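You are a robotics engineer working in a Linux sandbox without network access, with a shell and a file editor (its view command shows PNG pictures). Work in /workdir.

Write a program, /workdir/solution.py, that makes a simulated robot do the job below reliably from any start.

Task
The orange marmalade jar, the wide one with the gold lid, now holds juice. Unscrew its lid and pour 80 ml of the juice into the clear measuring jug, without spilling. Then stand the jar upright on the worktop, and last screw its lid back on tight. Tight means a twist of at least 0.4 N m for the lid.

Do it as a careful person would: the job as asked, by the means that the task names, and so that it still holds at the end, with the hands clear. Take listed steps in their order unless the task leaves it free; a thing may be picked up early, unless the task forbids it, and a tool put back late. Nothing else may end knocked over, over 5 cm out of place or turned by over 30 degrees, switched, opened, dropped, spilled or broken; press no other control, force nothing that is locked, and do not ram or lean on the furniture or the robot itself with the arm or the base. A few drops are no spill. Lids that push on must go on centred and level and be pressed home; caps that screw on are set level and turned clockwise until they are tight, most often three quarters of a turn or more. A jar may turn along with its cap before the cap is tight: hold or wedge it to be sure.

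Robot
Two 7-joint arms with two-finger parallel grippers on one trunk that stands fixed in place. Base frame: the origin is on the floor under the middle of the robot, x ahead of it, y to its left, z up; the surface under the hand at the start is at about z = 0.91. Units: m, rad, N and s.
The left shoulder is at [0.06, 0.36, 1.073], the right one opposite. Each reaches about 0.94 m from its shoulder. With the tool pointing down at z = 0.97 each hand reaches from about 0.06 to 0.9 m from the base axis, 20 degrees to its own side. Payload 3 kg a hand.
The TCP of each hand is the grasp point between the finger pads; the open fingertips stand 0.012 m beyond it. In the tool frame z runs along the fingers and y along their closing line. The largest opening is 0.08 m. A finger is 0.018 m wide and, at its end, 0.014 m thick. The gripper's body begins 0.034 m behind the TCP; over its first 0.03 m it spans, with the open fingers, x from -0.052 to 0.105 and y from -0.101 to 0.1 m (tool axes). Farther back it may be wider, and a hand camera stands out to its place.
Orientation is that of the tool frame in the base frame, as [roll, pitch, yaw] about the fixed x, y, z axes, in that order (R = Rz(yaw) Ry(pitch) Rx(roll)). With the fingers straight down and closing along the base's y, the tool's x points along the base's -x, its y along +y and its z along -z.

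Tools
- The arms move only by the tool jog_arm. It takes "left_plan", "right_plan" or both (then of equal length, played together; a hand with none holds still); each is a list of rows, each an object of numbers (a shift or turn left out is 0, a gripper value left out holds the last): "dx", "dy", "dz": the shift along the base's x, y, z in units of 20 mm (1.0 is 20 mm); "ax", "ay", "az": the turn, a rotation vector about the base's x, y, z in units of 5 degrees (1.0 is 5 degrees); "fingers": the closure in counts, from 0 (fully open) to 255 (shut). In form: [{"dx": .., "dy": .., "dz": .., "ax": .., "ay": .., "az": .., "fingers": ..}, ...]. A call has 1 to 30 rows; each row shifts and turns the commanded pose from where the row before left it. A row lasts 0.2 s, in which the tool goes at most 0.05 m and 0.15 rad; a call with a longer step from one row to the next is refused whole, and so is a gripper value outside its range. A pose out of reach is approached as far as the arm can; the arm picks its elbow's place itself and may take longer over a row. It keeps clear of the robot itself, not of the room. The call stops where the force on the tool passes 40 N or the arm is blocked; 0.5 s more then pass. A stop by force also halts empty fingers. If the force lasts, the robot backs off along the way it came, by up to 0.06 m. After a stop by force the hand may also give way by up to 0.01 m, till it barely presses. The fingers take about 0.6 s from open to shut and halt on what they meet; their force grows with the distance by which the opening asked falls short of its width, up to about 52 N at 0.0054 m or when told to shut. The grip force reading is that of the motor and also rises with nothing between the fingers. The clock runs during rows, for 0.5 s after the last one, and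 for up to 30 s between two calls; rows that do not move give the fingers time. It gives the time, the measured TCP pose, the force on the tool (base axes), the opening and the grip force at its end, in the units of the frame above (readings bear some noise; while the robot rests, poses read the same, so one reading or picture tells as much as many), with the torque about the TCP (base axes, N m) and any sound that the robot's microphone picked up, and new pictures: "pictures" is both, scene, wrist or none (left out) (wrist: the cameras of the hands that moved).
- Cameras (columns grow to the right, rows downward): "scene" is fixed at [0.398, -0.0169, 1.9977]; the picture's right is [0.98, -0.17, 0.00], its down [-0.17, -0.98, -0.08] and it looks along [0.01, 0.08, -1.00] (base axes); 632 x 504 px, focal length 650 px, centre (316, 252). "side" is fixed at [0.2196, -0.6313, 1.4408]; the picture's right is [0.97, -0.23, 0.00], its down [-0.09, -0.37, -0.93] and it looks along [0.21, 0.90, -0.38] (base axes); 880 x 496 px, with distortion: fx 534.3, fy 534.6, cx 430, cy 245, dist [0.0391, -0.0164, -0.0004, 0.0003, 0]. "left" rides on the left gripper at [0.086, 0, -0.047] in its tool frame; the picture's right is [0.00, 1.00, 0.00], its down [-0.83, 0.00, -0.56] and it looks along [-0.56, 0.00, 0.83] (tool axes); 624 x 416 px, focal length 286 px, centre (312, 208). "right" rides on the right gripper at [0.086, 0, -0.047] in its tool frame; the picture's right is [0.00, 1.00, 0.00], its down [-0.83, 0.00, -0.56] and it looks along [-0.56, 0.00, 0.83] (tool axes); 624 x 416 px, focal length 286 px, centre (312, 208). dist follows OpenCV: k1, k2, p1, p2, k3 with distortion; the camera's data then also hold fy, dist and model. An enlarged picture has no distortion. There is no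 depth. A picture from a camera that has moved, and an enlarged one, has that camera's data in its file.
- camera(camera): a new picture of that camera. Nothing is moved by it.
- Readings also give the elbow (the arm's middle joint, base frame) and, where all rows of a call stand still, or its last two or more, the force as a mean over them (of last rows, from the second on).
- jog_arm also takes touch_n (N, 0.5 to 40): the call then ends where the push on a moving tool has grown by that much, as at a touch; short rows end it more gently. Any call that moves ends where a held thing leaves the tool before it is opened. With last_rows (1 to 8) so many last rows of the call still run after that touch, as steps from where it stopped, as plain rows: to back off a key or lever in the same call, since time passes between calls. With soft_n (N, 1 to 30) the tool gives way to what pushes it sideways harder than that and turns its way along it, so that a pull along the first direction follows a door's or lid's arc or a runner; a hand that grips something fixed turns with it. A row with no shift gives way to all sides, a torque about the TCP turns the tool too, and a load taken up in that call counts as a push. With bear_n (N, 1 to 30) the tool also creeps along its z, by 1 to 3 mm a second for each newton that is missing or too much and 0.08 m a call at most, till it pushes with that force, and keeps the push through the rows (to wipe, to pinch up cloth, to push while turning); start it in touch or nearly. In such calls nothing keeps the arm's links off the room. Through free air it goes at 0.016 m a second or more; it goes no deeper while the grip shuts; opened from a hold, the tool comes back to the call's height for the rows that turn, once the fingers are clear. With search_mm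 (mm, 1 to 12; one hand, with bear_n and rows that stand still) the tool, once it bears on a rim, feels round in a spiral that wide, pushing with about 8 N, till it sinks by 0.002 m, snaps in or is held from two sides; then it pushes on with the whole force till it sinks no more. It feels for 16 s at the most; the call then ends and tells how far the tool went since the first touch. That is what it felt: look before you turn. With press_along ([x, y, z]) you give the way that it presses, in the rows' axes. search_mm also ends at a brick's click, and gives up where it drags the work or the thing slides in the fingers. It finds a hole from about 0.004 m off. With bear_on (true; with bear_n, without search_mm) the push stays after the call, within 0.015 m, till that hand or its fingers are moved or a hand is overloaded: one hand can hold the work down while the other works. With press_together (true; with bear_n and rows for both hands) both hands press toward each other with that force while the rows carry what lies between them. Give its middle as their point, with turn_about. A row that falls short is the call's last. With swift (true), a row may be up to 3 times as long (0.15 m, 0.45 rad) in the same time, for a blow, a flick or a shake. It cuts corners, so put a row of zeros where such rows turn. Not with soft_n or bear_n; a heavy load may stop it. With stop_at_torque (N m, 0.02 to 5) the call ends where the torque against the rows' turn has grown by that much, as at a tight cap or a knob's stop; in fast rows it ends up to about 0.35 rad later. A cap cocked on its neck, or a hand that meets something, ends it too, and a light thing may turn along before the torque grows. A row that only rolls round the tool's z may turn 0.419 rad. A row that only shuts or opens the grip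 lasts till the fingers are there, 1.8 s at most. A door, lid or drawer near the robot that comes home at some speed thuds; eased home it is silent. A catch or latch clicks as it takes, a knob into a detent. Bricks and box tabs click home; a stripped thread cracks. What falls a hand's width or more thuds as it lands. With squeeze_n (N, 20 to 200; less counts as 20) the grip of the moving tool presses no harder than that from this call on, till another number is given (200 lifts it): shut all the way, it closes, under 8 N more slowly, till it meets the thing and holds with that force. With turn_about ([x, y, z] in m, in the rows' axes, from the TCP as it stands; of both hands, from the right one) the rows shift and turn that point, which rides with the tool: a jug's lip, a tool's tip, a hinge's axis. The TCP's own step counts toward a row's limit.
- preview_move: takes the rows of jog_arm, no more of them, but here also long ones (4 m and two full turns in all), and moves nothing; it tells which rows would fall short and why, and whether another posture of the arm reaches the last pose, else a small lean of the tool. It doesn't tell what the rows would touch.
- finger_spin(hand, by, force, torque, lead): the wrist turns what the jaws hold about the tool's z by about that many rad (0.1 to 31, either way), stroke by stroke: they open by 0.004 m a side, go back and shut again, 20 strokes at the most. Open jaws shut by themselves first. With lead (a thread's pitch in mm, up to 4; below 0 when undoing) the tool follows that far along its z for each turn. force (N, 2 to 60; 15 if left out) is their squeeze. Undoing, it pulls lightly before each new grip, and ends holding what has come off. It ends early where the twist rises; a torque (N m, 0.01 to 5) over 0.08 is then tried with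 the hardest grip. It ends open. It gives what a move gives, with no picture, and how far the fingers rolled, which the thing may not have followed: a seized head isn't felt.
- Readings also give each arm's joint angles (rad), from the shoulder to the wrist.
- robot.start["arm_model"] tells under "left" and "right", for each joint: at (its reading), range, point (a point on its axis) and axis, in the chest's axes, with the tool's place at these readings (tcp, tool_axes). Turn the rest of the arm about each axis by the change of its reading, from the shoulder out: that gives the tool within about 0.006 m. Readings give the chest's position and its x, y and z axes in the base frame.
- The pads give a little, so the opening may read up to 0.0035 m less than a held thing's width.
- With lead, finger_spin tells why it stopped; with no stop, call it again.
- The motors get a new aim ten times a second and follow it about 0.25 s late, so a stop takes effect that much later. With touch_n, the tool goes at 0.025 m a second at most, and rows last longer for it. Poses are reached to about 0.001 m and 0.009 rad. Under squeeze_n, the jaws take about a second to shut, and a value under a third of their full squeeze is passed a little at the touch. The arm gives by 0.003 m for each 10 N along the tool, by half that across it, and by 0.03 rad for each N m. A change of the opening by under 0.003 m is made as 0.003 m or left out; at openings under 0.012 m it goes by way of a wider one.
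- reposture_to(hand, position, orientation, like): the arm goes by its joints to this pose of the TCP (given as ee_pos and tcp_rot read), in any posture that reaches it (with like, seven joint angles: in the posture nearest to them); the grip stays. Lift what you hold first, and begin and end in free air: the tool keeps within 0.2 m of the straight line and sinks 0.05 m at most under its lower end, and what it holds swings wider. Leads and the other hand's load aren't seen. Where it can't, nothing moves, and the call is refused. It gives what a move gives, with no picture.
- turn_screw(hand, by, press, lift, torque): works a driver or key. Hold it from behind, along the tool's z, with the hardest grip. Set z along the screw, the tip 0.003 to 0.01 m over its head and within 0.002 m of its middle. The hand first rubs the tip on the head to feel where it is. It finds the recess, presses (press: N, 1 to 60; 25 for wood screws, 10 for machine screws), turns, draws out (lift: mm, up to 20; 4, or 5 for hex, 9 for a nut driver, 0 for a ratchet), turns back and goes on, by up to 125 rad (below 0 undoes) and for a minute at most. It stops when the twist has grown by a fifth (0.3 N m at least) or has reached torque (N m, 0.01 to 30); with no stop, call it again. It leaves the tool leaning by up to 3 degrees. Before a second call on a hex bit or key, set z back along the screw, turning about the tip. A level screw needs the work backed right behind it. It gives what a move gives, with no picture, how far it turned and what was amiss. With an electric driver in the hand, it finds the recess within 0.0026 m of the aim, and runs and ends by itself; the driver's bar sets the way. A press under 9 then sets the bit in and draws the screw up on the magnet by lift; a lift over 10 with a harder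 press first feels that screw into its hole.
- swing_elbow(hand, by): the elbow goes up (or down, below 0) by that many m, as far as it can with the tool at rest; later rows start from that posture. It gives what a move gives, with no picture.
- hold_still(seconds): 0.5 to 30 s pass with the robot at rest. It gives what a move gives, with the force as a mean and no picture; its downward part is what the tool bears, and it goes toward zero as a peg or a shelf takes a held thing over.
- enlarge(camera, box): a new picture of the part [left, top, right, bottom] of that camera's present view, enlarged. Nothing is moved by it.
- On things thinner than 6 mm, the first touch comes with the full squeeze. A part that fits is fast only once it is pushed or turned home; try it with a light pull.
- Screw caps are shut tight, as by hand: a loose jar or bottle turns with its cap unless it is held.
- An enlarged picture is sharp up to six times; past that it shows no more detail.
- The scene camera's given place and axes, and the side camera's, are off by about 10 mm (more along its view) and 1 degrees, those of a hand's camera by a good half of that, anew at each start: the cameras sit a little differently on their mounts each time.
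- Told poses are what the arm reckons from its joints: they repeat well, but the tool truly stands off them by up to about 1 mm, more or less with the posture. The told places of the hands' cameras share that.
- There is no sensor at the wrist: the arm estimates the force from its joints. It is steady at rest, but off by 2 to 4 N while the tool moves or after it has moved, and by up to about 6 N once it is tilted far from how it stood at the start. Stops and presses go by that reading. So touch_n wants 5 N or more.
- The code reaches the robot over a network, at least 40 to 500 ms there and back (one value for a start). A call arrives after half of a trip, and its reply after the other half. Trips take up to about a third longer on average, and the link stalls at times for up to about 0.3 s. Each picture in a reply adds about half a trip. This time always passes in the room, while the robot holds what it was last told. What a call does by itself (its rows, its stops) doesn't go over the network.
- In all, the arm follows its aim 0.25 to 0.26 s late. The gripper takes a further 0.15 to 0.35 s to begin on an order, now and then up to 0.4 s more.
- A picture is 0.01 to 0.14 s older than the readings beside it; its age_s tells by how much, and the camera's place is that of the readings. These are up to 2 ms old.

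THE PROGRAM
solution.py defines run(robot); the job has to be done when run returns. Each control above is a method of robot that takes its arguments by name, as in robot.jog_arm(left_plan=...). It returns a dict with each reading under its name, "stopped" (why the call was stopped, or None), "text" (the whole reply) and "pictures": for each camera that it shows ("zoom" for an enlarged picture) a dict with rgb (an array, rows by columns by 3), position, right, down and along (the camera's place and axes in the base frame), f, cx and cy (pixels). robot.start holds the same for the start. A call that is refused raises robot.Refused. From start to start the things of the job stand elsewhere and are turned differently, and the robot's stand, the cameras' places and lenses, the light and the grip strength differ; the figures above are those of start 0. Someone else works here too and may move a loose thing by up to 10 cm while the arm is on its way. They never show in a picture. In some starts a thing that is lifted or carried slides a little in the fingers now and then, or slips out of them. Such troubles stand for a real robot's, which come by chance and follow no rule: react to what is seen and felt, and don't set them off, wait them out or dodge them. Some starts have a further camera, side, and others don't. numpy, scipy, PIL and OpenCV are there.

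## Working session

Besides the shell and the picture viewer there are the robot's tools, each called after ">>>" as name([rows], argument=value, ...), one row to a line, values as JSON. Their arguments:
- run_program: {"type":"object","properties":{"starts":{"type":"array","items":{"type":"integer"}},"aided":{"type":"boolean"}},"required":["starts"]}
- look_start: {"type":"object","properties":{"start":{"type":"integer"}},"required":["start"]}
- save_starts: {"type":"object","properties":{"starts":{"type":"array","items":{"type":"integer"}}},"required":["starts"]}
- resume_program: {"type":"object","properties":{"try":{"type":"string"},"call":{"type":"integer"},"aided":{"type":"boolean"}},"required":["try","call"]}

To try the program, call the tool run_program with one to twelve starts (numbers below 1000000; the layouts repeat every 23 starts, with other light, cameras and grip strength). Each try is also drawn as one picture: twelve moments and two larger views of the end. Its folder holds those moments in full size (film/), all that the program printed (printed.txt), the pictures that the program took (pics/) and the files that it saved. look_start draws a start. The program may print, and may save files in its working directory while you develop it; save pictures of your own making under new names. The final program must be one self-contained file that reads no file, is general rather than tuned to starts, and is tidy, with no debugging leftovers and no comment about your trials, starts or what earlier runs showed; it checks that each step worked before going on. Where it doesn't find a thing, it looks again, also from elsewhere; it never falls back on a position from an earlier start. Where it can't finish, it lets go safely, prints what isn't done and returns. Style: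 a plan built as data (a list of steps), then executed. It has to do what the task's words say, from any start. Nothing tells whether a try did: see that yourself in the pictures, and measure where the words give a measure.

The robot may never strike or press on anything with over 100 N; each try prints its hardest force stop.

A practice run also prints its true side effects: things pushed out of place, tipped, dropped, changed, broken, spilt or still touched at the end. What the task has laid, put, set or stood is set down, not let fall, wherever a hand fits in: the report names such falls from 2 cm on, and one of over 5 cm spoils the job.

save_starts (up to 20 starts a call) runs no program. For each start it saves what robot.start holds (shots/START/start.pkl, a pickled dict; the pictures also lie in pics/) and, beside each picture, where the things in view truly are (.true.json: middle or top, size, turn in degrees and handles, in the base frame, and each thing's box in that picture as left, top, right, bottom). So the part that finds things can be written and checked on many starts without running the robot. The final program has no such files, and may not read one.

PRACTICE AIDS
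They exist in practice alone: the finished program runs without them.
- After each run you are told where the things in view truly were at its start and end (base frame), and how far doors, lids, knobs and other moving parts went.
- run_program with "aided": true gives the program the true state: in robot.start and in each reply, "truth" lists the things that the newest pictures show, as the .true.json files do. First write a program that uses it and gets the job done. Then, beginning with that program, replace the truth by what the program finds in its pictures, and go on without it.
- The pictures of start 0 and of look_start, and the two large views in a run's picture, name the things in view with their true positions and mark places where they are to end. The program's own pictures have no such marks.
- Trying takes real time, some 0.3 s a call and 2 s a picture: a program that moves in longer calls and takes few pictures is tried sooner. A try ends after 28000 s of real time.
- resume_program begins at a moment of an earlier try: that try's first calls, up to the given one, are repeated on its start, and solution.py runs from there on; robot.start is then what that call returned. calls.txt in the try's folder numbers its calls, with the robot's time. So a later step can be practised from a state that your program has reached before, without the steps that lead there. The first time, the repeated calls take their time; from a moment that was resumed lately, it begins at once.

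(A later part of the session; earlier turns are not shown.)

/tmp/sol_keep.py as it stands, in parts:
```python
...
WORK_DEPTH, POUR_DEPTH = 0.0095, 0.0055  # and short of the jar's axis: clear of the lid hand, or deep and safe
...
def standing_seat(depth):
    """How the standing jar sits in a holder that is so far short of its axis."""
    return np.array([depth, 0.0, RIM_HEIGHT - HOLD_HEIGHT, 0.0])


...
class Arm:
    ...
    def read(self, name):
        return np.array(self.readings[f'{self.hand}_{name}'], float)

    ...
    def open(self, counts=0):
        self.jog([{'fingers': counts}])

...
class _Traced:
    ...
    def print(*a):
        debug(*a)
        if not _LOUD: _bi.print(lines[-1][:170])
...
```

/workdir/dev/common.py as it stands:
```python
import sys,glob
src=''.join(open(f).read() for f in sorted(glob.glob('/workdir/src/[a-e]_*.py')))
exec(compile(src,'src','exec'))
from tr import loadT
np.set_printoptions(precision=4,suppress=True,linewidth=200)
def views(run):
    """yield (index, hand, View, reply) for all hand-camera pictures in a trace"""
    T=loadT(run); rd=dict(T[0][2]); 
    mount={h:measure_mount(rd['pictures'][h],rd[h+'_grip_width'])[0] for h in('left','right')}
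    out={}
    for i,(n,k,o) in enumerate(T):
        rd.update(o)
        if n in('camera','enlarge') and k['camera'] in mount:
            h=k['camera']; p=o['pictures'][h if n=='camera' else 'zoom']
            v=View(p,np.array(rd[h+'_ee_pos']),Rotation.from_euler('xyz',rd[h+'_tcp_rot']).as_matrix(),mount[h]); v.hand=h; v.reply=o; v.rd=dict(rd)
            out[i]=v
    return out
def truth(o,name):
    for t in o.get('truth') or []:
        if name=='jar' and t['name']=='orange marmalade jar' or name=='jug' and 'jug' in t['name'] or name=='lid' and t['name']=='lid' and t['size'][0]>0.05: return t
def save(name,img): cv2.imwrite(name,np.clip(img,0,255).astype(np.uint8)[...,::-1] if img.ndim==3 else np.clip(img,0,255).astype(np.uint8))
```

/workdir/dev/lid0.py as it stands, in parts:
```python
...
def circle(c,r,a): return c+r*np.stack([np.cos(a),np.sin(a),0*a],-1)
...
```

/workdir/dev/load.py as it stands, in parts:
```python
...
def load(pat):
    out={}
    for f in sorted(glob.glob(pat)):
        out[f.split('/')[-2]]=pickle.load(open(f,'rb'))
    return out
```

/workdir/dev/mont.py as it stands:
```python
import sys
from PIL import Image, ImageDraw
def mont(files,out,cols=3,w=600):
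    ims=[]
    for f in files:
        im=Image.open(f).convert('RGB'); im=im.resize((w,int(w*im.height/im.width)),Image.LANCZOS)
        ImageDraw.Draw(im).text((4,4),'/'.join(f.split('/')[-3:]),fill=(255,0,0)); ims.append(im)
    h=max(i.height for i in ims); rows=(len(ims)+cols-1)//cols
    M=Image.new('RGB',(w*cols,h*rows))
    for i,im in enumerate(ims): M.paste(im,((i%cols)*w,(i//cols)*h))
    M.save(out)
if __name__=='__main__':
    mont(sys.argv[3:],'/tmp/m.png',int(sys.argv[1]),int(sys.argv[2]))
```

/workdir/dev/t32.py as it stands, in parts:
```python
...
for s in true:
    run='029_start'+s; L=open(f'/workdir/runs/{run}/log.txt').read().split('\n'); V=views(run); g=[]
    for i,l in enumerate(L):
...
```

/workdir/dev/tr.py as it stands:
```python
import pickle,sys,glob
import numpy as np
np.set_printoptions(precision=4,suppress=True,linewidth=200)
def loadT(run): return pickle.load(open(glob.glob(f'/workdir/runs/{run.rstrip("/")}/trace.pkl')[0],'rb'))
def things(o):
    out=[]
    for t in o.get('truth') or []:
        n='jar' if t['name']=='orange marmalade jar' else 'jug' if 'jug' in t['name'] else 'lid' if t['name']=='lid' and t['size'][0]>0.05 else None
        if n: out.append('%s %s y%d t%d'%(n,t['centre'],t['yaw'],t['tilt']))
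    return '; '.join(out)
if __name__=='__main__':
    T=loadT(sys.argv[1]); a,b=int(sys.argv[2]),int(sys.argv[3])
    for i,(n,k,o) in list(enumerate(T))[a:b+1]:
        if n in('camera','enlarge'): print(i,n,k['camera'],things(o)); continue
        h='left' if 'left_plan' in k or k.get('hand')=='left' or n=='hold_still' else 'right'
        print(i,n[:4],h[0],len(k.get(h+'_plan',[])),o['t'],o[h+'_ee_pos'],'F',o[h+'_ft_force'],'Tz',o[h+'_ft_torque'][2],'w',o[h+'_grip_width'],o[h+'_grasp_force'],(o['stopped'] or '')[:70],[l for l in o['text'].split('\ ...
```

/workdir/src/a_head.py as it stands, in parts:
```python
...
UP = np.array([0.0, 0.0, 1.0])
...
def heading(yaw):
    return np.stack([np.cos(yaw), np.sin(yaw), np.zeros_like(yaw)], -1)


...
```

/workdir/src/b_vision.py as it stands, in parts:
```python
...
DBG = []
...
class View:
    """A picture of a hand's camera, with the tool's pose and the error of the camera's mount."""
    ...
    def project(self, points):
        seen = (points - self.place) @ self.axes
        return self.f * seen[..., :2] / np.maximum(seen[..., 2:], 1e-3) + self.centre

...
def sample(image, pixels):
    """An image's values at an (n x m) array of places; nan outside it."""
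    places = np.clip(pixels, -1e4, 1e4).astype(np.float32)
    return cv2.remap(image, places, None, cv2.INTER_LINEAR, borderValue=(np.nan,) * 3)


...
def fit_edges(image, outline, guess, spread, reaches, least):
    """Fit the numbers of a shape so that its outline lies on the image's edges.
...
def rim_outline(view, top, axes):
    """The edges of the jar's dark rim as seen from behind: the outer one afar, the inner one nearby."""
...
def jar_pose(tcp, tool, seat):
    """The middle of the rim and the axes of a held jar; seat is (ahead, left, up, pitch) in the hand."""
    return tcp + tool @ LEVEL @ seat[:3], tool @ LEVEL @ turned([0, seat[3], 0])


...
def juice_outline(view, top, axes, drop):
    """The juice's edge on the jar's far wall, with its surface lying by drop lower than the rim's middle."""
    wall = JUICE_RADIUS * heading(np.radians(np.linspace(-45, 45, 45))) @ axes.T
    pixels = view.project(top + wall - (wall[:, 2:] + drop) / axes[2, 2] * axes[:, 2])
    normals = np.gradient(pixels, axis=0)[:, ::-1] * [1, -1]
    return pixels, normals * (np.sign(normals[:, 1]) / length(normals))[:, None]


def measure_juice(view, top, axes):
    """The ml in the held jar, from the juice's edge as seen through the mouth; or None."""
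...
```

```bash
cd /workdir; cut -c1-230 runs/031_start31/log.txt | head -60; python3 dev/tr.py 031_start31 86 104 | cut -c1-240; (cd dev; python3 t31.py 031 | awk '{print $1,$2,$3,"true",$5*1.337,$10,$11}')
```

```text
[0] == measure the cameras' mounts 0
[0] == find the jar and the jug 0
[8] survey [ 0.5498 -0.0314] [0.308 0.31 ] 0.7161 0.258
[8] == make room round the jar 9.3
[8] station [ 0.48 -0.03] 0.1138
[17] Could not make room round the jar: the right hand did not get to [ 0.55  -0.034  1.039] (stopped in row 3 (right hand): the held thing left the tool; the commanded pose is now the measured one).
[20] == find the jar and the jug 32.7
[28] survey [ 0.5496 -0.0315] [0.308 0.31 ] 0.686 0.2379
[28] == make room round the jar 43.8
[28] station [0.48 0.  ] 2.391
[43] == hold the jar 68.7
[54] == unscrew the lid 96.5
[63] pull 0.1094 [ 0.4 -0.6  0. ] stopped in row 6 (right hand): the force on the tool changed by as much as was asked; the commanded pose now lies on the row's line, as far along as the tool got
[68] pull 0.1104 [ 1.6 -0.8 -1.8] stopped in row 5 (right hand): the force on the tool changed by as much as was asked; the commanded pose now lies on the row's line, as far along as the tool got
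[73] pull 0.112 [ 0.2 -2.9 -1.7] stopped in row 7 (right hand): the force on the tool changed by as much as was asked; the commanded pose now lies on the row's line, as far along as the tool got
[78] pull 0.114 [ 1.2 -1.9 -1.8] stopped in row 7 (right hand): the force on the tool changed by as much as was asked; the commanded pose now lies on the row's line, as far along as the tool got
[83] pull 0.1247 [-0.6 -0.2 -1.5] None
[84] lid place [ 0.4235 -0.2018] 120 1.252
[93] == pour 80 ml into the jug 189.2
[96] open jar [0.0094 0.0001 0.042  0.    ] [ 0.0091 -0.      0.0423  0.0272] 0.8696
[99] seat [ 5.2116  0.2431 45.3844 22.9212]
[100] Could not pour 80 ml into the jug: the left hand did not get to [ 0.478 -0.002  1.136] (stopped in row 10 (left hand): the held thing left the tool; the commanded pose is now the measured one).
[100] == pour 80 ml into the jug 197.5
[104] open jar [ 0.0647  0.0001 -0.0752  0.    ] [ 0.0453 -0.0497 -0.0723 -0.0045] 0.5326
[106] open jar [ 0.065  -0.     -0.1245  0.    ] [ 0.0592 -0.053  -0.1322  0.0252] 0.4022
[108] open jar [ 0.0945 -0.     -0.0942  0.    ] [ 0.0752 -0.0512 -0.0952  0.0164] 0.5109
[108] Could not pour 80 ml into the jug: the jar does not stand where it was.
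[108] == pour 80 ml into the jug 206.7
[112] open jar [ 0.0637  0.0006 -0.0744  0.    ] [ 0.0446 -0.0495 -0.0718 -0.002 ] 0.5
[114] open jar [ 0.0654 -0.0002 -0.1255  0.    ] [ 0.0581 -0.0526 -0.1311  0.0162] 0.3913
[116] open jar [ 0.094  -0.0004 -0.0946  0.    ] [ 0.0752 -0.0484 -0.0987 -0.0047] 0.4891
[116] Could not pour 80 ml into the jug: the jar does not stand where it was.
[116] == pour 80 ml into the jug 216.2
[120] open jar [ 0.0645 -0.0003 -0.0753  0.    ] [ 0.0514 -0.051  -0.0803  0.0257] 0.5109
[122] open jar [ 0.065  -0.0004 -0.1243  0.    ] [ 0.0578 -0.0531 -0.1309  0.0175] 0.3696
[124] open jar [ 0.0946  0.0002 -0.0944  0.    ] [ 0.0743 -0.0487 -0.0959  0.0103] 0.4674
[124] Could not pour 80 ml into the jug: the jar does not stand where it was.
[124] == pour 80 ml into the jug 225.7
[128] open jar [ 0.065  -0.0004 -0.0749  0.    ] [ 0.0455 -0.0501 -0.0724 -0.0058] 0.5
[130] open jar [ 0.0646  0.0008 -0.1243  0.    ] [ 0.0573 -0.0525 -0.1301  0.0194] 0.3478
[132] open jar [ 0.0945  0.0001 -0.0948  0.    ] [ 0.0753 -0.0514 -0.0962  0.0105] 0.5326
[132] Could not pour 80 ml into the jug: the jar does not stand where it was.
[132] == pour 80 ml into the jug 234.9
[136] open jar [ 0.0644  0.0001 -0.0742  0.    ] [ 0.0508 -0.0507 -0.0778  0.0336] 0.4891
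[138] open jar [ 0.0641 -0.0003 -0.1253  0.    ] [ 0.0571 -0.053  -0.1313  0.0126] 0.3587
[140] open jar [ 0.0949 -0.0003 -0.0937  0.    ] [ 0.0753 -0.0511 -0.0942  0.0158] 0.5326
[140] Could not pour 80 ml into the jug: the jar does not stand where it was.
[140] Giving up: the jar does not stand where it was. Not done: pour 80 ml into the jug; stand the jar upright; screw the lid on tight; take the hands away
86 jog_ r 3 171.6 [0.424, -0.202, 1.1001] F [0.2, -0.3, -0.7] Tz 0.0 w 0.0596 49.7  
87 jog_ r 13 174.8 [0.4235, -0.2017, 0.9509] F [2.1, -1.1, -2.2] Tz 0.23 w 0.0596 49.6  
88 jog_ r 21 179.1 [0.4241, -0.2017, 0.9225] F [0.3, 0.1, 0.5] Tz 0.07 w 0.0596 49.7 stopped in row 19 (right hand): the force on the tool changed by as mu 
89 jog_ r 7 180.4 [0.4241, -0.2017, 0.9225] F [0.5, -0.9, -0.3] Tz 0.04 w 0.0596 49.3 stopped in row 4 (right hand): the force on the tool changed by as muc 
90 jog_ r 1 181.6 [0.4241, -0.2017, 0.9224] F [0.5, -0.9, -0.1] Tz 0.02 w 0.0796 0.0  
91 jog_ r 19 186.0 [0.4229, -0.2018, 1.1602] F [0.9, -2.0, 0.0] Tz -0.1 w 0.0796 0.0  
92 jog_ r 13 189.2 [0.3805, -0.4795, 1.2996] F [-0.3, 1.2, -0.7] Tz -0.01 w 0.0796 0.1  
93 camera left jar [0.481, -0.001, 0.964] y157 t0; jug [0.315, 0.3, 0.982] y-39 t0; lid [0.424, -0.203, 0.917] y46 t0
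94 jog_ l 1 190.7 [0.4743, -0.0024, 0.97] F [-3.1, 1.9, -3.5] Tz -0.13 w 0.08 0.1  
95 hold l 0 191.8 [0.4743, -0.0024, 0.9699] F [-3.1, 1.8, -3.5] Tz -0.13 w 0.08 0.1  
96 camera left jar [0.481, -0.001, 0.961] y157 t0; jug [0.315, 0.3, 0.982] y-39 t0; lid [0.424, -0.203, 0.917] y46 t0
97 jog_ l 2 193.0 [0.4781, -0.0018, 0.9667] F [-3.6, 2.3, -1.2] Tz -0.18 w 0.08 0.1  
98 jog_ l 1 194.8 [0.4784, -0.0017, 0.9669] F [-2.8, 2.5, -1.8] Tz -0.16 w 0.071 49.3  
99 camera left jar [0.481, -0.001, 0.962] y157 t0; jug [0.315, 0.3, 0.982] y-39 t0; lid [0.424, -0.203, 0.917] y46 t0
100 jog_ l 14 197.5 [0.4782, -0.0019, 1.1022] F [-2.7, 1.5, -1.4] Tz -0.28 w 0.026 0.1 stopped in row 10 (left hand): the held thing left the tool; the comma 
101 jog_ l 1 199.1 [0.4779, -0.0018, 1.1021] F [-2.1, 0.2, -1.6] Tz 0.03 w 0.08 0.0  
102 jog_ l 4 200.5 [0.4782, -0.0016, 1.1363] F [-2.2, 1.2, -1.5] Tz -0.21 w 0.08 0.0  
103 jog_ l 4 201.9 [0.4185, -0.005, 1.0872] F [-0.2, 1.4, -1.8] Tz 0.12 w 0.08 0.1  
104 camera left jar [0.506, -0.089, 0.946] y-162 t90; jug [0.315, 0.3, 0.982] y-39 t0; lid [0.424, -0.203, 0.917] y46 t0
031_start16 gauge 80.7 true 81.9581 share 0.95
031_start20 gauge 79.0 true 80.8885 share 0.87
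031_start24 gauge 80.6 true 76.6101 share 0.93
031_start27 gauge 79.3 true 79.4178 share 0.89
031_start32 gauge 79.5 true 79.4178 share 0.99
031_start5 gauge 77.5 true 77.1449 share 0.96
031_start6 gauge 84.4 true 76.3427 share 0.97
```

```bash
cd /workdir; grep -vE "turned|pull" runs/031_start6/log.txt | cut -c1-130 | head -150
```

```text
[0] == measure the cameras' mounts 0
[0] == find the jar and the jug 0
[8] survey [0.4196 0.1639] [0.338 0.398] 0.805 0.2913
[8] == make room round the jar 9.2
[8] station [0.42 0.03] 0.4903
[17] Could not make room round the jar: the right hand did not get to [0.419 0.163 1.039] (stopped in row 3 (right hand): the held
[20] == find the jar and the jug 35.7
[28] survey [0.4194 0.163 ] [0.338 0.398] 0.8426 0.2872
[28] == make room round the jar 47.7
[28] station [0.36 0.03] 2.273
[43] == hold the jar 79.9
[54] == unscrew the lid 109.1
[84] lid place [ 0.393  -0.1096] 150 1.38
[92] == pour 80 ml into the jug 204.6
[95] open jar [0.0085 0.0004 0.0406 0.    ] [ 0.0084 -0.      0.0409 -0.0125] 0.8152
[98] seat [ 6.1229  0.1789 46.2322 14.0856]
[99] pour yaw 82.81 1.275
[103] seat [ 6.3281  0.0895 46.0673  9.0092]
[103] gauge 144.8 0.05885 1
[105] seat [ 6.1596  0.222  46.2846 12.9237]
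[105] jug [0.34  0.402] 0.5749 0.5749
[108] seat [ 6.2798  0.1327 46.1034  8.9251]
[108] gauge 142.4 0.04936 1
[110] seat [ 6.2395  0.1555 46.1609  8.7287]
[110] jug [0.34 0.4 ] 0.3983 0.3983
[117] seat [  5.1297   0.139   45.2882 -44.4807]
[117] gauge 86.15 0.06348 1
[117] POURED 56.22 full 142.4 extra 1 -0.4286
[119] seat [  5.2732   0.0636  45.0145 -52.1524]
[119] jug [0.342 0.402] 0.5061 0.5061
[126] seat [  5.1183   0.1418  45.277  -44.9178]
[126] gauge 85.16 0.0612 1
[126] POURED 57.22 full 142.4 extra 0 3.096
[128] seat [  5.2883   0.0648  44.9787 -52.6016]
[128] jug [0.34  0.402] 0.4866 0.4866
[135] seat [   2.4681    0.0971   45.0272 -151.3548]
[135] gauge 86.78 0.06567 1
[135] POURED 55.59 full 142.4 extra 3.096 0.4891
[137] seat [   2.4076    0.1669   45.1212 -143.6159]
[137] jug [0.34  0.402] 0.4323 0.4323
[144] seat [   2.4389    0.138    45.0994 -149.4039]
[144] gauge 79.83 0.06231 1
[144] POURED 62.55 full 142.4 extra 0.4891 3.219
[146] seat [   2.4228    0.1971   45.1546 -146.9346]
[146] jug [0.342 0.402] 0.4145 0.4145
[153] seat [   2.6078    0.0502   44.749  -164.0176]
[153] gauge 66.23 0.0663 1
[153] POURED 76.14 full 142.4 extra 3.219 -1.914
[155] seat [   2.5654    0.148    44.9093 -158.235 ]
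[155] jug [0.342 0.402] 0.419 0.419
[162] seat [   2.4426    0.1326   45.0697 -150.3939]
[162] gauge 68.93 0.06425 1
[162] POURED 73.45 full 142.4 extra 0 0.6719
[164] seat [   2.4421    0.2221   45.1624 -147.6742]
[164] jug [0.34  0.402] 0.4145 0.4145
[171] seat [   2.4153    0.1295   45.1085 -148.32  ]
[171] gauge 69.89 0.06474 1
[171] POURED 72.49 full 142.4 extra 0.6719 1.44
[173] seat [   2.5387    0.1386   44.9413 -157.3916]
[173] jug [0.342 0.402] 0.3744 0.3744
[177] Could not pour 80 ml into the jug: the juice does not run.
[178] == pour 80 ml into the jug 424.7
[178] pour yaw 78.49 1.358
[181] seat [   2.4304    0.1922   45.1322 -147.97  ]
[181] jug [0.344 0.402] 0.6136 0.6136
[184] seat [   2.4168    0.1211   45.0895 -149.5062]
[184] gauge 69.28 0.06516 1
[186] seat [   2.5473    0.1248   44.885  -159.8098]
[186] jug [0.342 0.402] 0.429 0.429
[193] seat [   2.3675    0.0987   45.1603 -146.8122]
[193] gauge 69.64 0.06495 1
[193] POURED 72.73 full 142.4 extra 1 1.285
[195] seat [   2.5177    0.1499   44.9376 -157.6551]
[195] jug [0.342 0.402] 0.4295 0.4295
[202] seat [   2.4234    0.1067   45.0617 -149.7931]
[202] gauge 69.23 0.06514 1
[202] POURED 73.14 full 142.4 extra 1.285 1.066
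[204] seat [   2.4212    0.1924   45.1209 -148.0269]
[204] jug [0.342 0.402] 0.4383 0.4383
[211] seat [   2.3931    0.0634   45.0888 -148.9368]
[211] gauge 69.53 0.06498 1
[211] POURED 72.84 full 142.4 extra 1.066 1.401
[213] seat [   2.5851    0.1581   44.8357 -161.6757]
[213] jug [0.342 0.402] 0.4256 0.4256
[220] seat [   2.44      0.1079   45.0329 -150.9945]
[220] gauge 68.95 0.06508 1
[220] POURED 73.42 full 142.4 extra 1.401 0.935
[222] seat [   2.4472    0.2102   45.1108 -148.7363]
[222] jug [0.342 0.402] 0.4123 0.4123
[229] seat [   2.3989    0.0798   45.0818 -149.0875]
[229] gauge 69.34 0.06468 1
[229] POURED 73.03 full 142.4 extra 0.935 1.554
[231] seat [   2.5631    0.1147   44.8381 -161.2685]
[231] jug [0.342 0.402] 0.428 0.428
[238] seat [   2.4294    0.1006   45.0297 -150.9515]
[238] gauge 69.34 0.06499 1
[238] POURED 73.04 full 142.4 extra 1.554 0.8736
[240] seat [   2.44      0.1774   45.0859 -148.8776]
[240] jug [0.342 0.402] 0.4369 0.4369
[247] seat [   2.4264    0.088    45.0188 -151.7901]
[247] gauge 68.89 0.06513 1
[247] POURED 73.48 full 142.4 extra 0.8736 1.219
[249] seat [   2.4535    0.1942   45.0867 -150.0872]
[249] jug [0.342 0.402] 0.4306 0.4306
[253] Could not pour 80 ml into the jug: the juice does not run.
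[254] == pour 80 ml into the jug 621.3
[254] pour yaw 78.49 1.353
[257] seat [   2.6393   -0.0926   44.5227 -171.4748]
[257] jug [0.344 0.402] 0.6009 0.6009
[260] seat [   2.4459    0.0929   44.9902 -153.4913]
[260] gauge 68.62 0.06419 1
[262] seat [   2.5537    0.1525   44.8803 -160.5553]
[262] jug [0.342 0.402] 0.4201 0.4201
[269] seat [   3.0995    0.1424   43.7745 -199.7554]
[269] gauge 57.94 0.06964 0.9556
[269] POURED 84.43 full 142.4 extra 1 -3.902
[269] == stand the jar upright 657.7
[272] loose lid [ 0.3927 -0.1096] 0.9552 1
[273] lid place [ 0.3927 -0.1096] 150 1.353
[277] seat [   2.3537    0.1229   45.1785 -145.4821]
[280] stood [0.3538 0.029  0.9684] [-0.4 -1.2  0.8]
[283] open jar [0.0027 0.0007 0.0445 0.    ] [0.0036 0.     0.0443 0.0231] 0.5652
[283] Could not stand the jar upright: the jar is not to be seen where it was.
[283] == stand the jar upright 687.1
[288] open jar [ 0.0641 -0.0009 -0.0752  0.    ] [ 0.0651 -0.0013 -0.0742 -0.0378] 0.9239
[290] open jar [ 0.0649  0.0004 -0.0142  0.    ] [ 0.066   0.0003 -0.014  -0.0121] 0.9022
[292] open jar [0.0639 0.0003 0.0453 0.    ] [0.0644 0.0004 0.0454 0.0009] 0.7609
[297] loose lid [ 0.3934 -0.1091] 0.9396 1
[298] lid place [ 0.3934 -0.1091] 150 1.263
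[301] open jar [0.01   0.0002 0.0462 0.    ] [0.0097 0.0002 0.0463 0.0126] 0.9348
[304] seat [ 9.5443  0.2071 45.2461 13.5191]
[304] == screw the lid on tight 716.5
[304] lid place [ 0.3934 -0.1091] 150 1.273
[315] lid off by [ 2.1867  0.1255 -2.3825] 0.75
[353] shut off by [-0.6691  0.3057 -0.1472] 0.7222
[353] == take the hands away 804.9
[366] audit 1.048 [0.2301 0.2083 0.989 ] 0.32
[370] Done: 84 ml poured, and the jar is shut.
```

```bash
cd /workdir; grep -E "seat|gauge|POURED" runs/031_start24/log.txt | cut -c1-110; cd dev; cat > t34.py <<'E'
from common import *
import sys
run=sys.argv[1]; V=views(run); L=open(f'/workdir/runs/{run}/log.txt').read().split('\n')
S={int(l[1:l.index(']')]):np.array([float(x) for x in l.split('seat [')[1].strip(' ]').split()])/1000 for l in L if '] seat [' in l}
fs=[]
for k in map(int,sys.argv[2:]):
    v=V[k]; im=cv2.resize(v.rgb,None,fx=2,fy=2,interpolation=cv2.INTER_CUBIC)
    for q in rim_outline(v,*jar_pose(v.tcp,v.tool,S[k]))[0]: cv2.circle(im,tuple(np.round(2*q+.5).astype(int)),1,(0,255,0),-1)
    save(f'/tmp/s{k}.png',im[220:832,250:1000]); fs.append(f'/tmp/s{k}.png')
print(*fs)
E
python3 mont.py 2 750 $(python3 t34.py 031_start6 108 260 269 257)
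```

```text
[63] seat [ 5.3427  0.2522 45.2025 -3.9102]
[68] seat [  5.358   -0.1343  38.9563 -19.3042]
[68] gauge 158.8 0.05544 1
[70] seat [  5.5878  -0.1466  38.7575 -23.7804]
[73] seat [  5.2649  -0.0129  39.1197 -15.0073]
[73] gauge 160.8 0.04753 1
[75] seat [  5.5839  -0.0689  38.9138 -17.6375]
[82] seat [  5.2904   0.0066  39.1963 -12.1089]
[82] gauge 101.8 0.0607 1
[82] POURED 59 full 160.8 extra 1 1.619
[84] seat [  5.6159  -0.0854  38.9365 -19.2282]
[91] seat [  5.3132   0.0041  39.2257 -11.9335]
[91] gauge 84 0.06464 1
[91] POURED 76.81 full 160.8 extra 1.619 1.28
[93] seat [  5.5978  -0.0732  38.948  -18.7259]
[100] seat [  5.4061  -0.0116  39.1487 -13.2527]
[100] gauge 80.25 0.06566 1
[100] POURED 80.57 full 160.8 extra 1.28 1.073
[107] seat [ 5.3919  0.2104 39.5704  6.6539]
[116] seat [ 9.4065  0.1981 44.9442 -1.2996]
```

View /tmp/m.png

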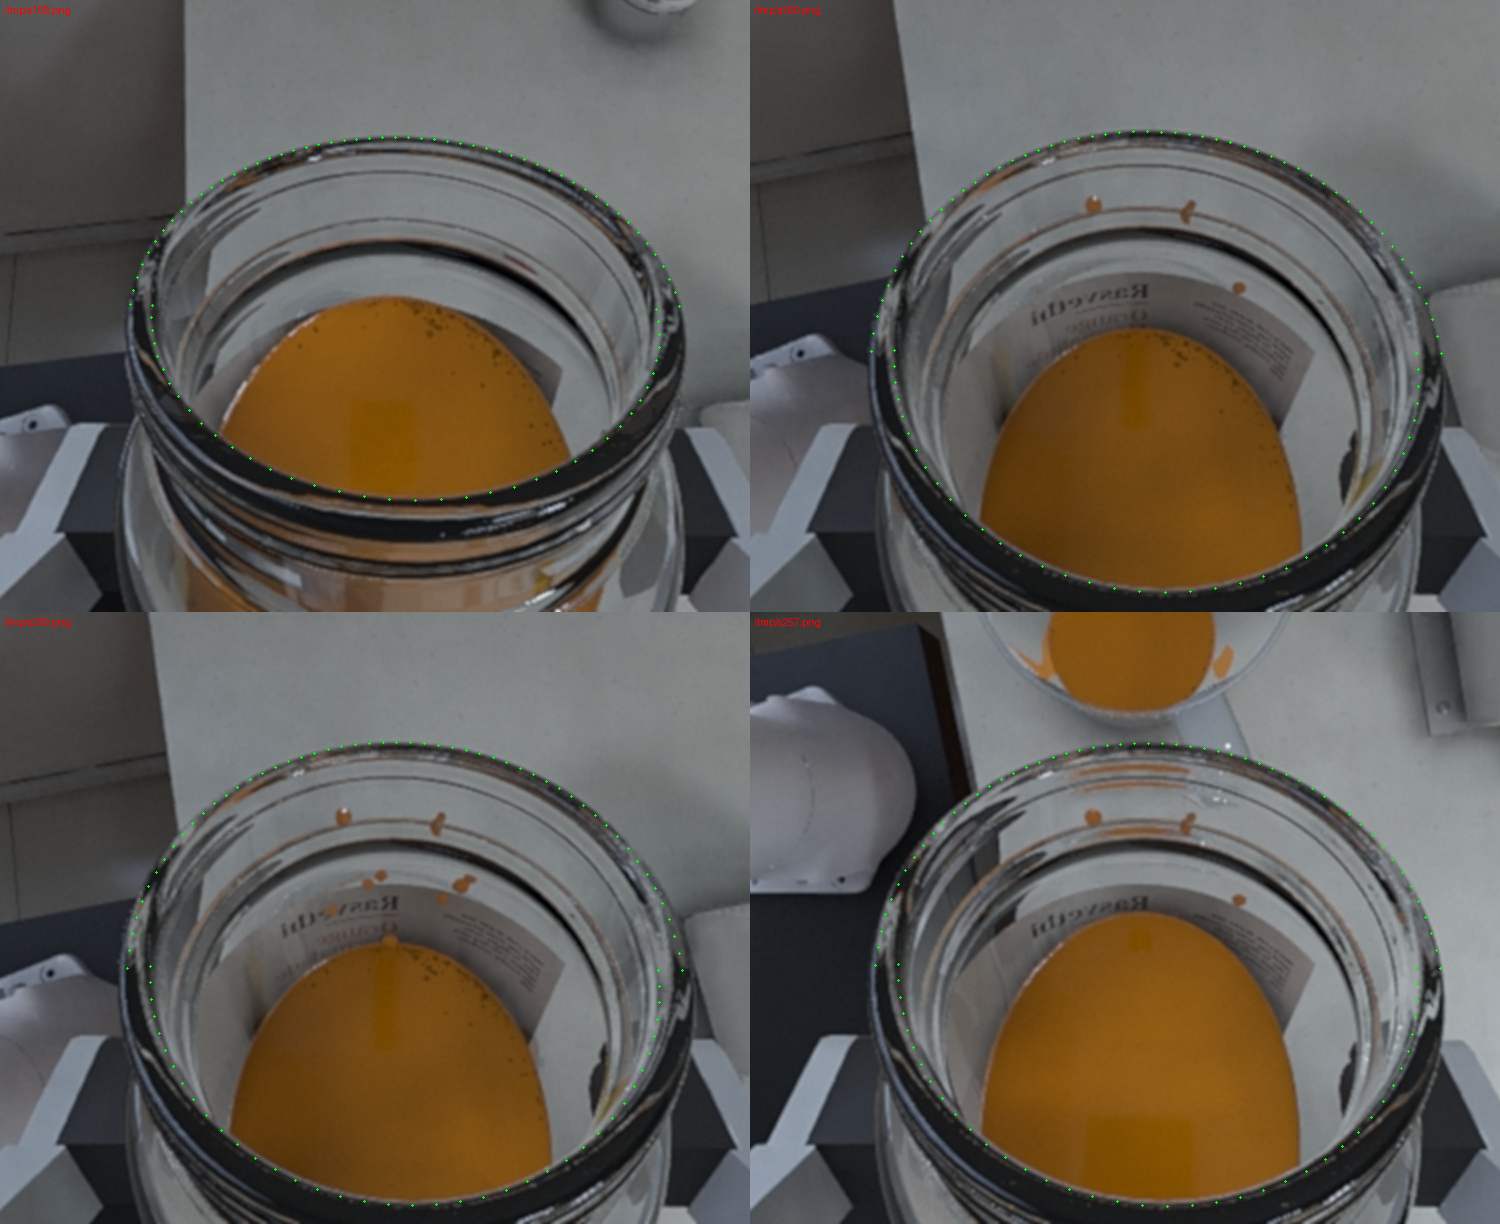

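View /workdir/runs/031_start31/film.png

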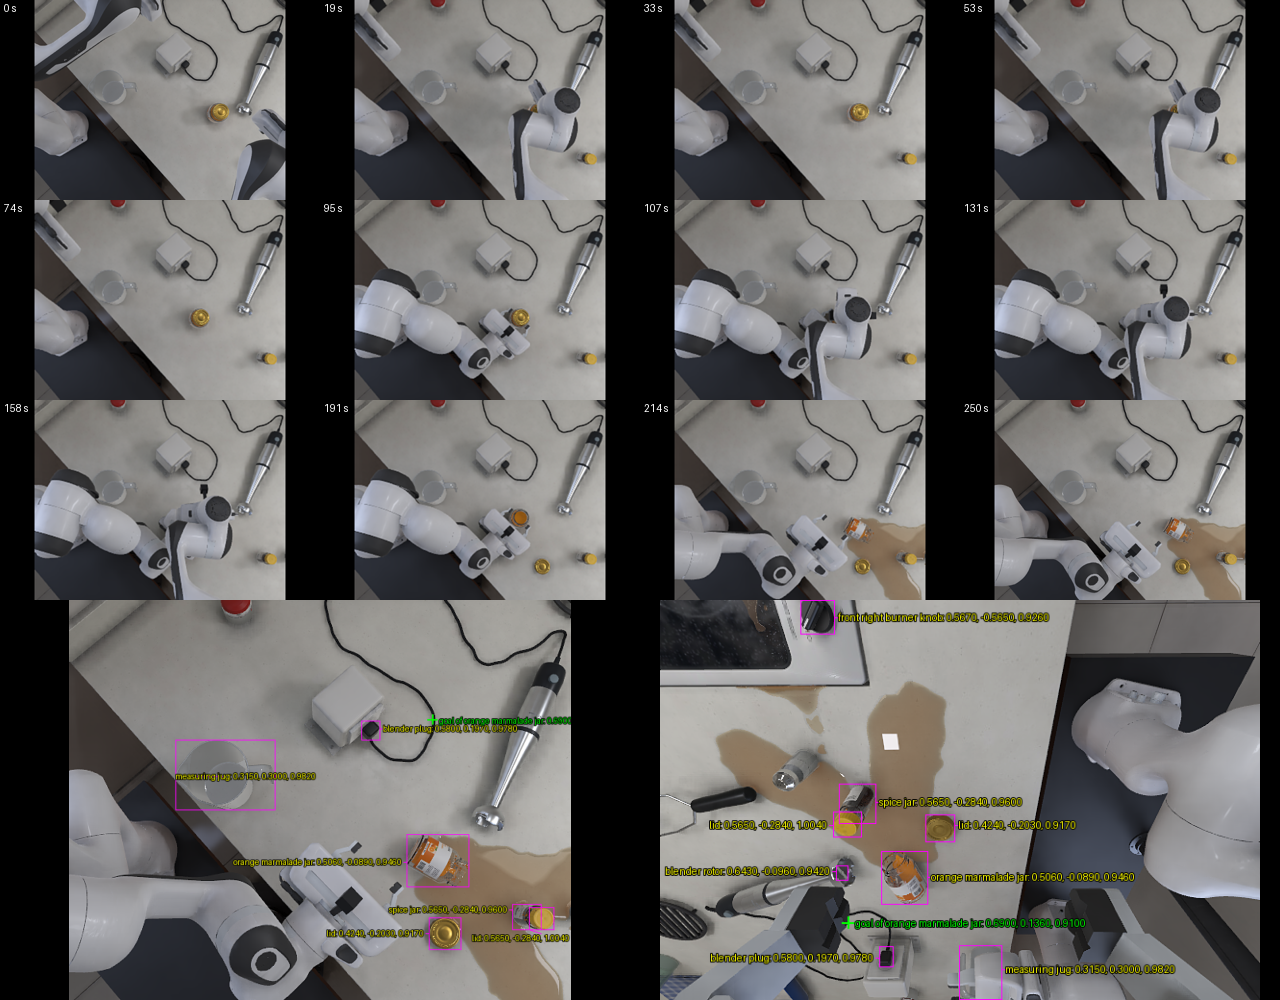

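```bash
cd /workdir/dev; cat > t35.py <<'E'
from common import *
import sys
run=sys.argv[1]; V=views(run); L=open(f'/workdir/runs/{run}/log.txt').read().split('\n')
S={int(l[1:l.index(']')]):np.array([float(x) for x in l.split('seat [')[1].strip(' ]').split()])/1000 for l in L if '] seat [' in l}
fs=[]
for k in map(int,sys.argv[2:]):
    v=V[k]; im=cv2.resize(v.rgb,None,fx=2,fy=2,interpolation=cv2.INTER_CUBIC); top,ax=jar_pose(v.tcp,v.tool,S[k])
    measure_juice(v,top,ax); import common
    for q in np.vstack([rim_outline(v,top,ax)[0],juice_outline(v,top,ax,common.DBG[0])[0][::2]]): cv2.circle(im,tuple(np.round(2*q+.5).astype(int)),1,(0,255,0),-1)
    save(f'/tmp/s{k}.png',im[300:832,250:1000]); fs.append(f'/tmp/s{k}.png')
print(*fs)
E
python3 mont.py 2 700 $(python3 t35.py 031_start24 73 100) /tmp/aud_031_start24.png /tmp/aud_031_start6.png
```

```text
(no output)
```

View /tmp/m.png

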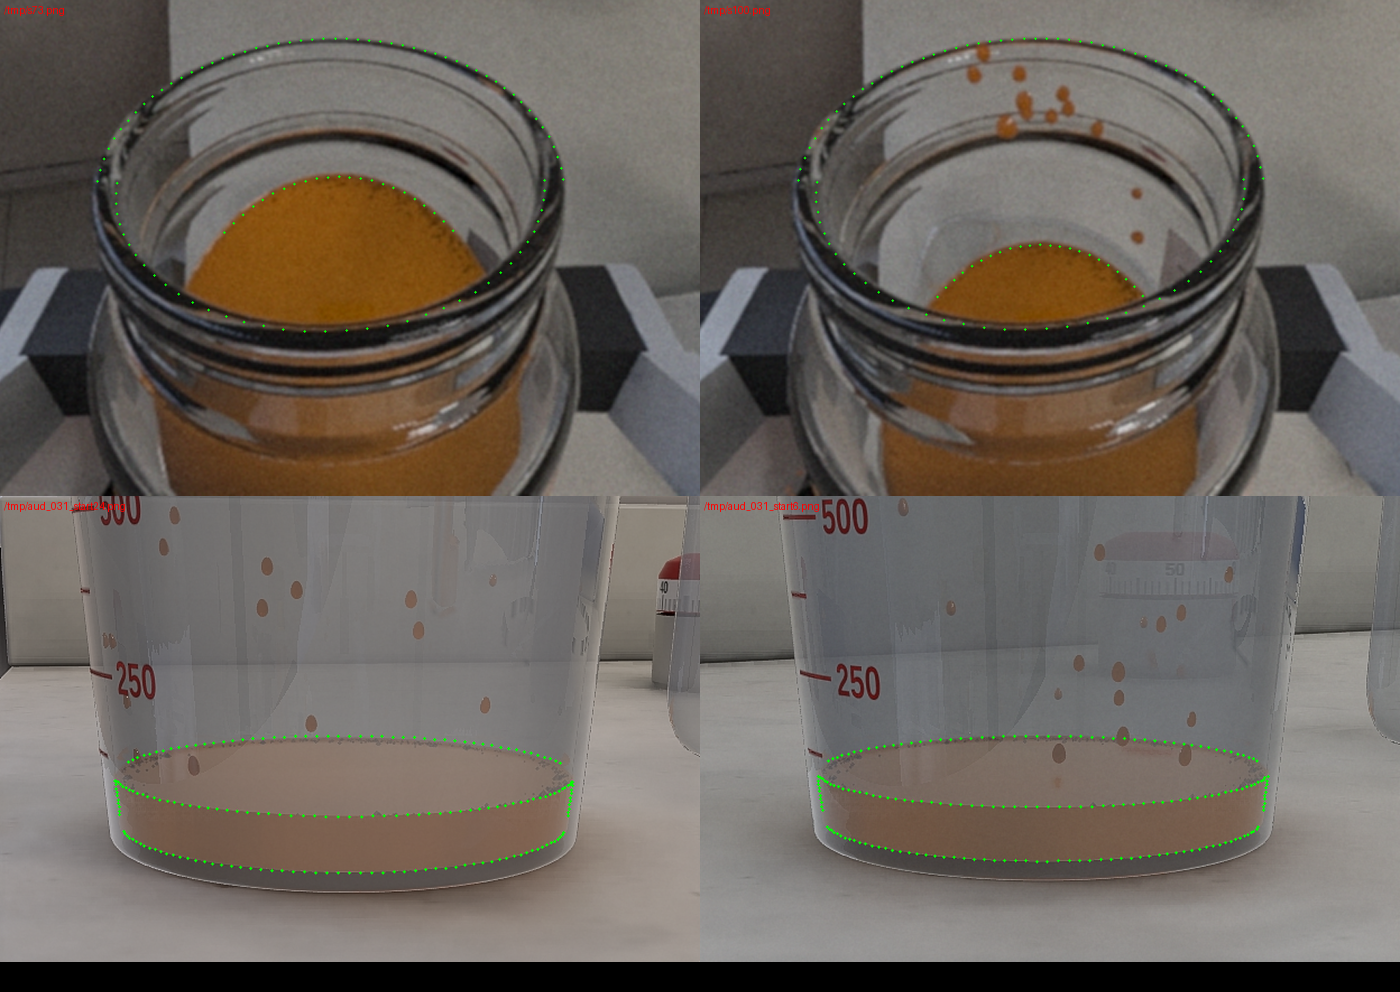

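```bash
cd /workdir/dev; cat > t36.py <<'E'
from common import *
import pickle
D=[]
for r in sorted(glob.glob('/workdir/runs/02[6-9]_start*')+glob.glob('/workdir/runs/031_start*')):
    run=r.split('/')[-1]
    try: L=open(r+'/log.txt').read().split('\n'); V=views(run)
    except Exception as e: print(run,e); continue
    prev=standing_seat(POUR_DEPTH)
    for i,l in enumerate(L):
        if '] seat [' in l:
            k=int(l[1:l.index(']')]); s=np.array([float(x) for x in l.split('seat [')[1].strip(' ]').split()])/1000
            v=V[k]; kind='gauge' if ' gauge ' in L[i+1] else 'jug' if ' jug ' in L[i+1] else 'stand' if v.tcp[2]<0.98 else 'other'
            t=truth(v.reply,'jar')
            D.append(dict(run=run,k=k,seat=s,kind=kind,rgb=v.rgb.astype(np.uint8),f=v.f,centre=v.centre,tcp=v.tcp,tool=v.tool,place=v.place,axes=v.axes,truth=t))
pickle.dump(D,open('/tmp/S.pkl','wb')); print(len(D))
E
time python3 t36.py; cat > t37.py <<'E'
from common import *
import pickle
D=pickle.load(open('/tmp/S.pkl','rb'))
def mk(d):
    v=View(dict(rgb=d['rgb'],f=d['f'],cx=d['centre'][0]+.5,cy=d['centre'][1]+.5),d['tcp'],d['tool'],np.zeros(6)); v.place,v.axes=d['place'],d['axes']; return v
if __name__=='__main__':
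    ims=[]
    for d in D[::9][:48]:
        v=mk(d); top,ax=jar_pose(v.tcp,v.tool,d['seat'])
        P=np.array([top+(0.0262*heading(np.radians(np.linspace(-80,80,160)))-z*UP)@ax.T for z in np.arange(-0.003,0.027,0.00025)])
        im=np.nan_to_num(sample(v.rgb,v.project(P))); im*=150/np.percentile(im,80); im=np.ascontiguousarray(im.clip(0,255)); cv2.putText(im,'%s %d'%(d['kind'][0],1000*d['seat'][3]),(2,115),0,.4,(255,0,0)); ims.append(im)
    ims+= [ims[0]*0]*(-len(ims)%8)
    save('/tmp/m.png',np.vstack([np.hstack(ims[i:i+8]) for i in range(0,len(ims),8)]))
E
python3 t37.py
```

```text
Traceback (most recent call last):
  File "/workdir/dev/t36.py", line 11, in <module>
    k=int(l[1:l.index(']')]); s=np.array([float(x) for x in l.split('seat [')[1].strip(' ]').split()])/1000
                                          ~~~~~^^^
ValueError: could not convert string to float: ']'

real	0m1.335s
user	0m1.219s
sys	0m0.290s
Traceback (most recent call last):
  File "/workdir/dev/t37.py", line 3, in <module>
    D=pickle.load(open('/tmp/S.pkl','rb'))
                  ~~~~^^^^^^^^^^^^^^^^^^^
FileNotFoundError: [Errno 2] No such file or directory: '/tmp/S.pkl'
```

View /tmp/m.png

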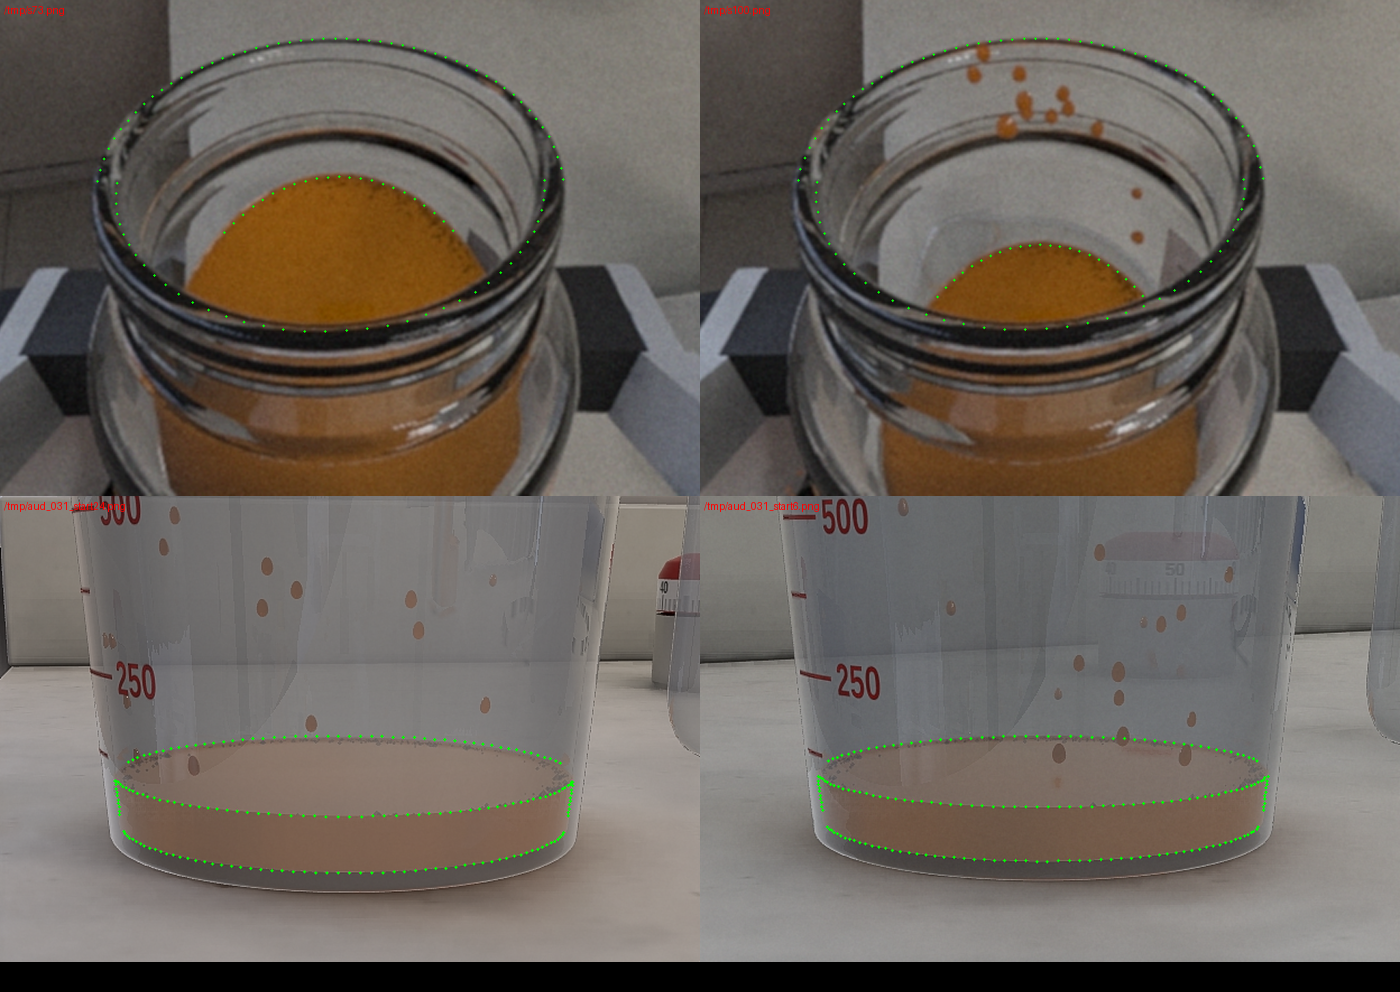

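```bash
cd /workdir/dev; sed -i "s/l.split('seat \[')\[1\].strip(' \]').split()/l.split('seat [')[1].split(']')[0].split()/" t36.py; python3 t36.py && python3 t37.py
```

```text
486
```

View /tmp/m.png

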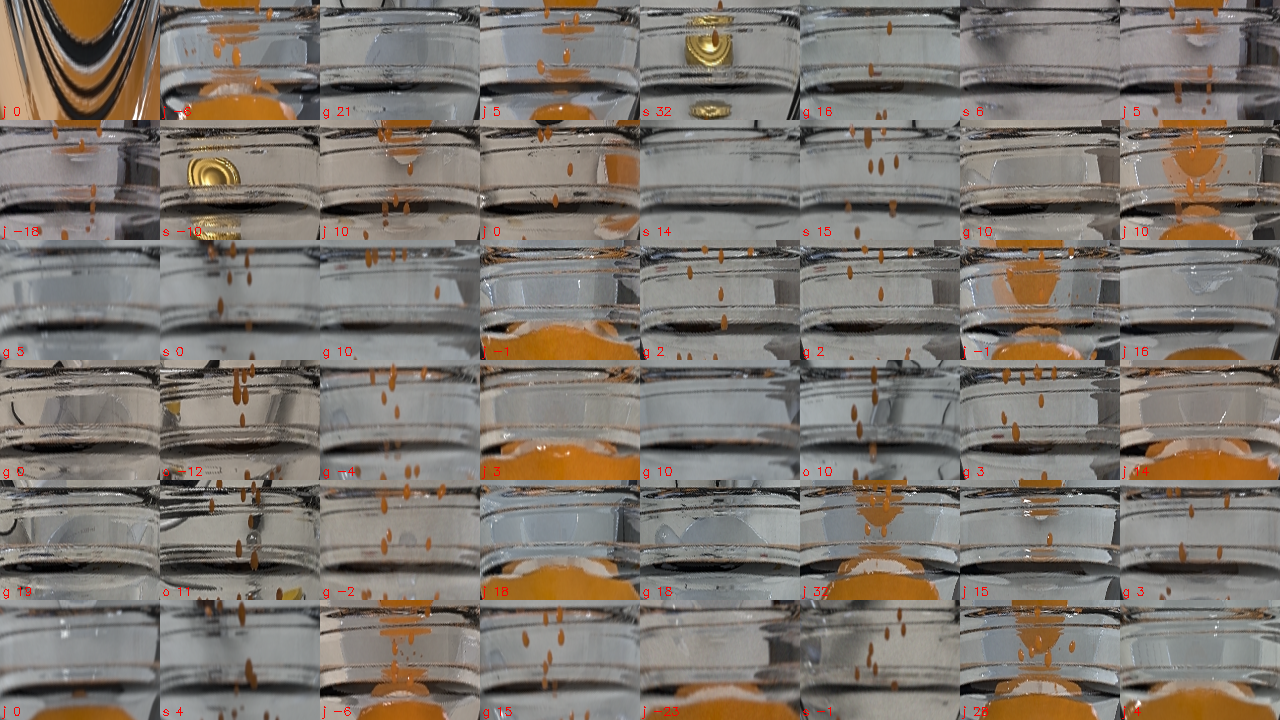

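```bash
cd /workdir/dev; cat > t38.py <<'E'
from t37 import *
import common
true={'029_start16':66.7,'029_start23':63.0,'029_start25':64.0,'029_start26':63.7,'029_start27':61.3,'029_start30':65.2,'029_start4':67.2}
true={k:v*1.337 for k,v in true.items()}
true.update({'031_start16':81.96,'031_start20':80.9,'031_start27':79.4,'031_start32':79.4,'031_start5':77.1,'031_start24':76.6})
def fixed(v,seat,pitch):
    ol=lambda p: rim_outline(v,*jar_pose(v.tcp,v.tool,np.r_[p,pitch]))
    p,sh=fit_edges(v.grey,ol,seat[:3],np.full(3,.003),(5,4,3),0.06); return np.r_[p,pitch],sh
E=[]
for run,tv in true.items():
    ds=[d for d in D if d['run']==run]; st=ds[0]; g=[d for d in ds if d['kind']=='gauge']
    p0=math.asin(st['tool'][2,2])
    res=[]
    for mode in 'AB':
        m=[]
        for d in (g[1],g[-1]):
            v=mk(d); s=d['seat'] if mode=='A' else fixed(v,d['seat'],p0)[0]
            m.append(measure_juice(v,*jar_pose(v.tcp,v.tool,s)))
        res.append(m[0]-m[1]-tv)
    pos=np.array([fixed(mk(d),d['seat'],p0)[0][:3] for d in ds if d['kind']!='stand' or d is st])*1000
    print(run,'p0 %.1f'%(1000*p0),'meas',np.round([1000*d['seat'][3] for d in (st,g[1],g[-1])],1),'errA %.1f errB %.1f'%tuple(res),'max move',abs(pos-pos[0]).max(0).round(2)); E.append(res)
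print(np.mean(E,0),np.std(E,0))
E
python3 t38.py
```

```text
029_start16 p0 -0.2 meas [ 8.6 12.5 -2.1] errA 0.9 errB 0.5 max move [0.59 0.25 0.39]
029_start23 p0 1.7 meas [34.  19.9 18.5] errA -0.4 errB 2.4 max move [2.11 0.16 0.74]
029_start25 p0 0.0 meas [-2.8 -1.5 -3.4] errA -0.2 errB -0.9 max move [0.43 0.28 0.16]
029_start26 p0 -0.0 meas [10.1 10.5  7.5] errA -0.1 errB 0.9 max move [0.2  0.1  0.44]
029_start27 p0 0.1 meas [18.9 18.5 14.4] errA -0.8 errB 1.1 max move [0.29 0.15 0.14]
029_start30 p0 -0.2 meas [ 2.8  1.8 -0.4] errA 0.2 errB 0.3 max move [0.92 0.33 0.78]
029_start4 p0 1.0 meas [ 4.2  9.3 -9.4] errA -1.0 errB -1.6 max move [0.42 0.15 0.28]
031_start16 p0 -3.1 meas [4.8 0.5 0.1] errA -1.2 errB -0.6 max move [0.59 0.2  0.54]
031_start20 p0 0.1 meas [-8.3 23.8 10.6] errA -1.9 errB 1.2 max move [2.52 0.39 2.72]
031_start27 p0 0.3 meas [16.9 23.  19. ] errA -0.1 errB 2.8 max move [0.22 0.2  0.3 ]
031_start32 p0 1.2 meas [7.6 6.6 4.1] errA 0.2 errB 0.2 max move [0.51 0.25 0.84]
031_start5 p0 0.0 meas [  6.4 -31.7 -26.7] errA 0.4 errB -1.9 max move [2.04 0.08 4.96]
031_start24 p0 -3.6 meas [ -3.9 -15.  -13.3] errA 4.0 errB 2.4 max move [0.31 0.26 6.  ]
[0.0046 0.5304] [1.3558 1.4414]
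```

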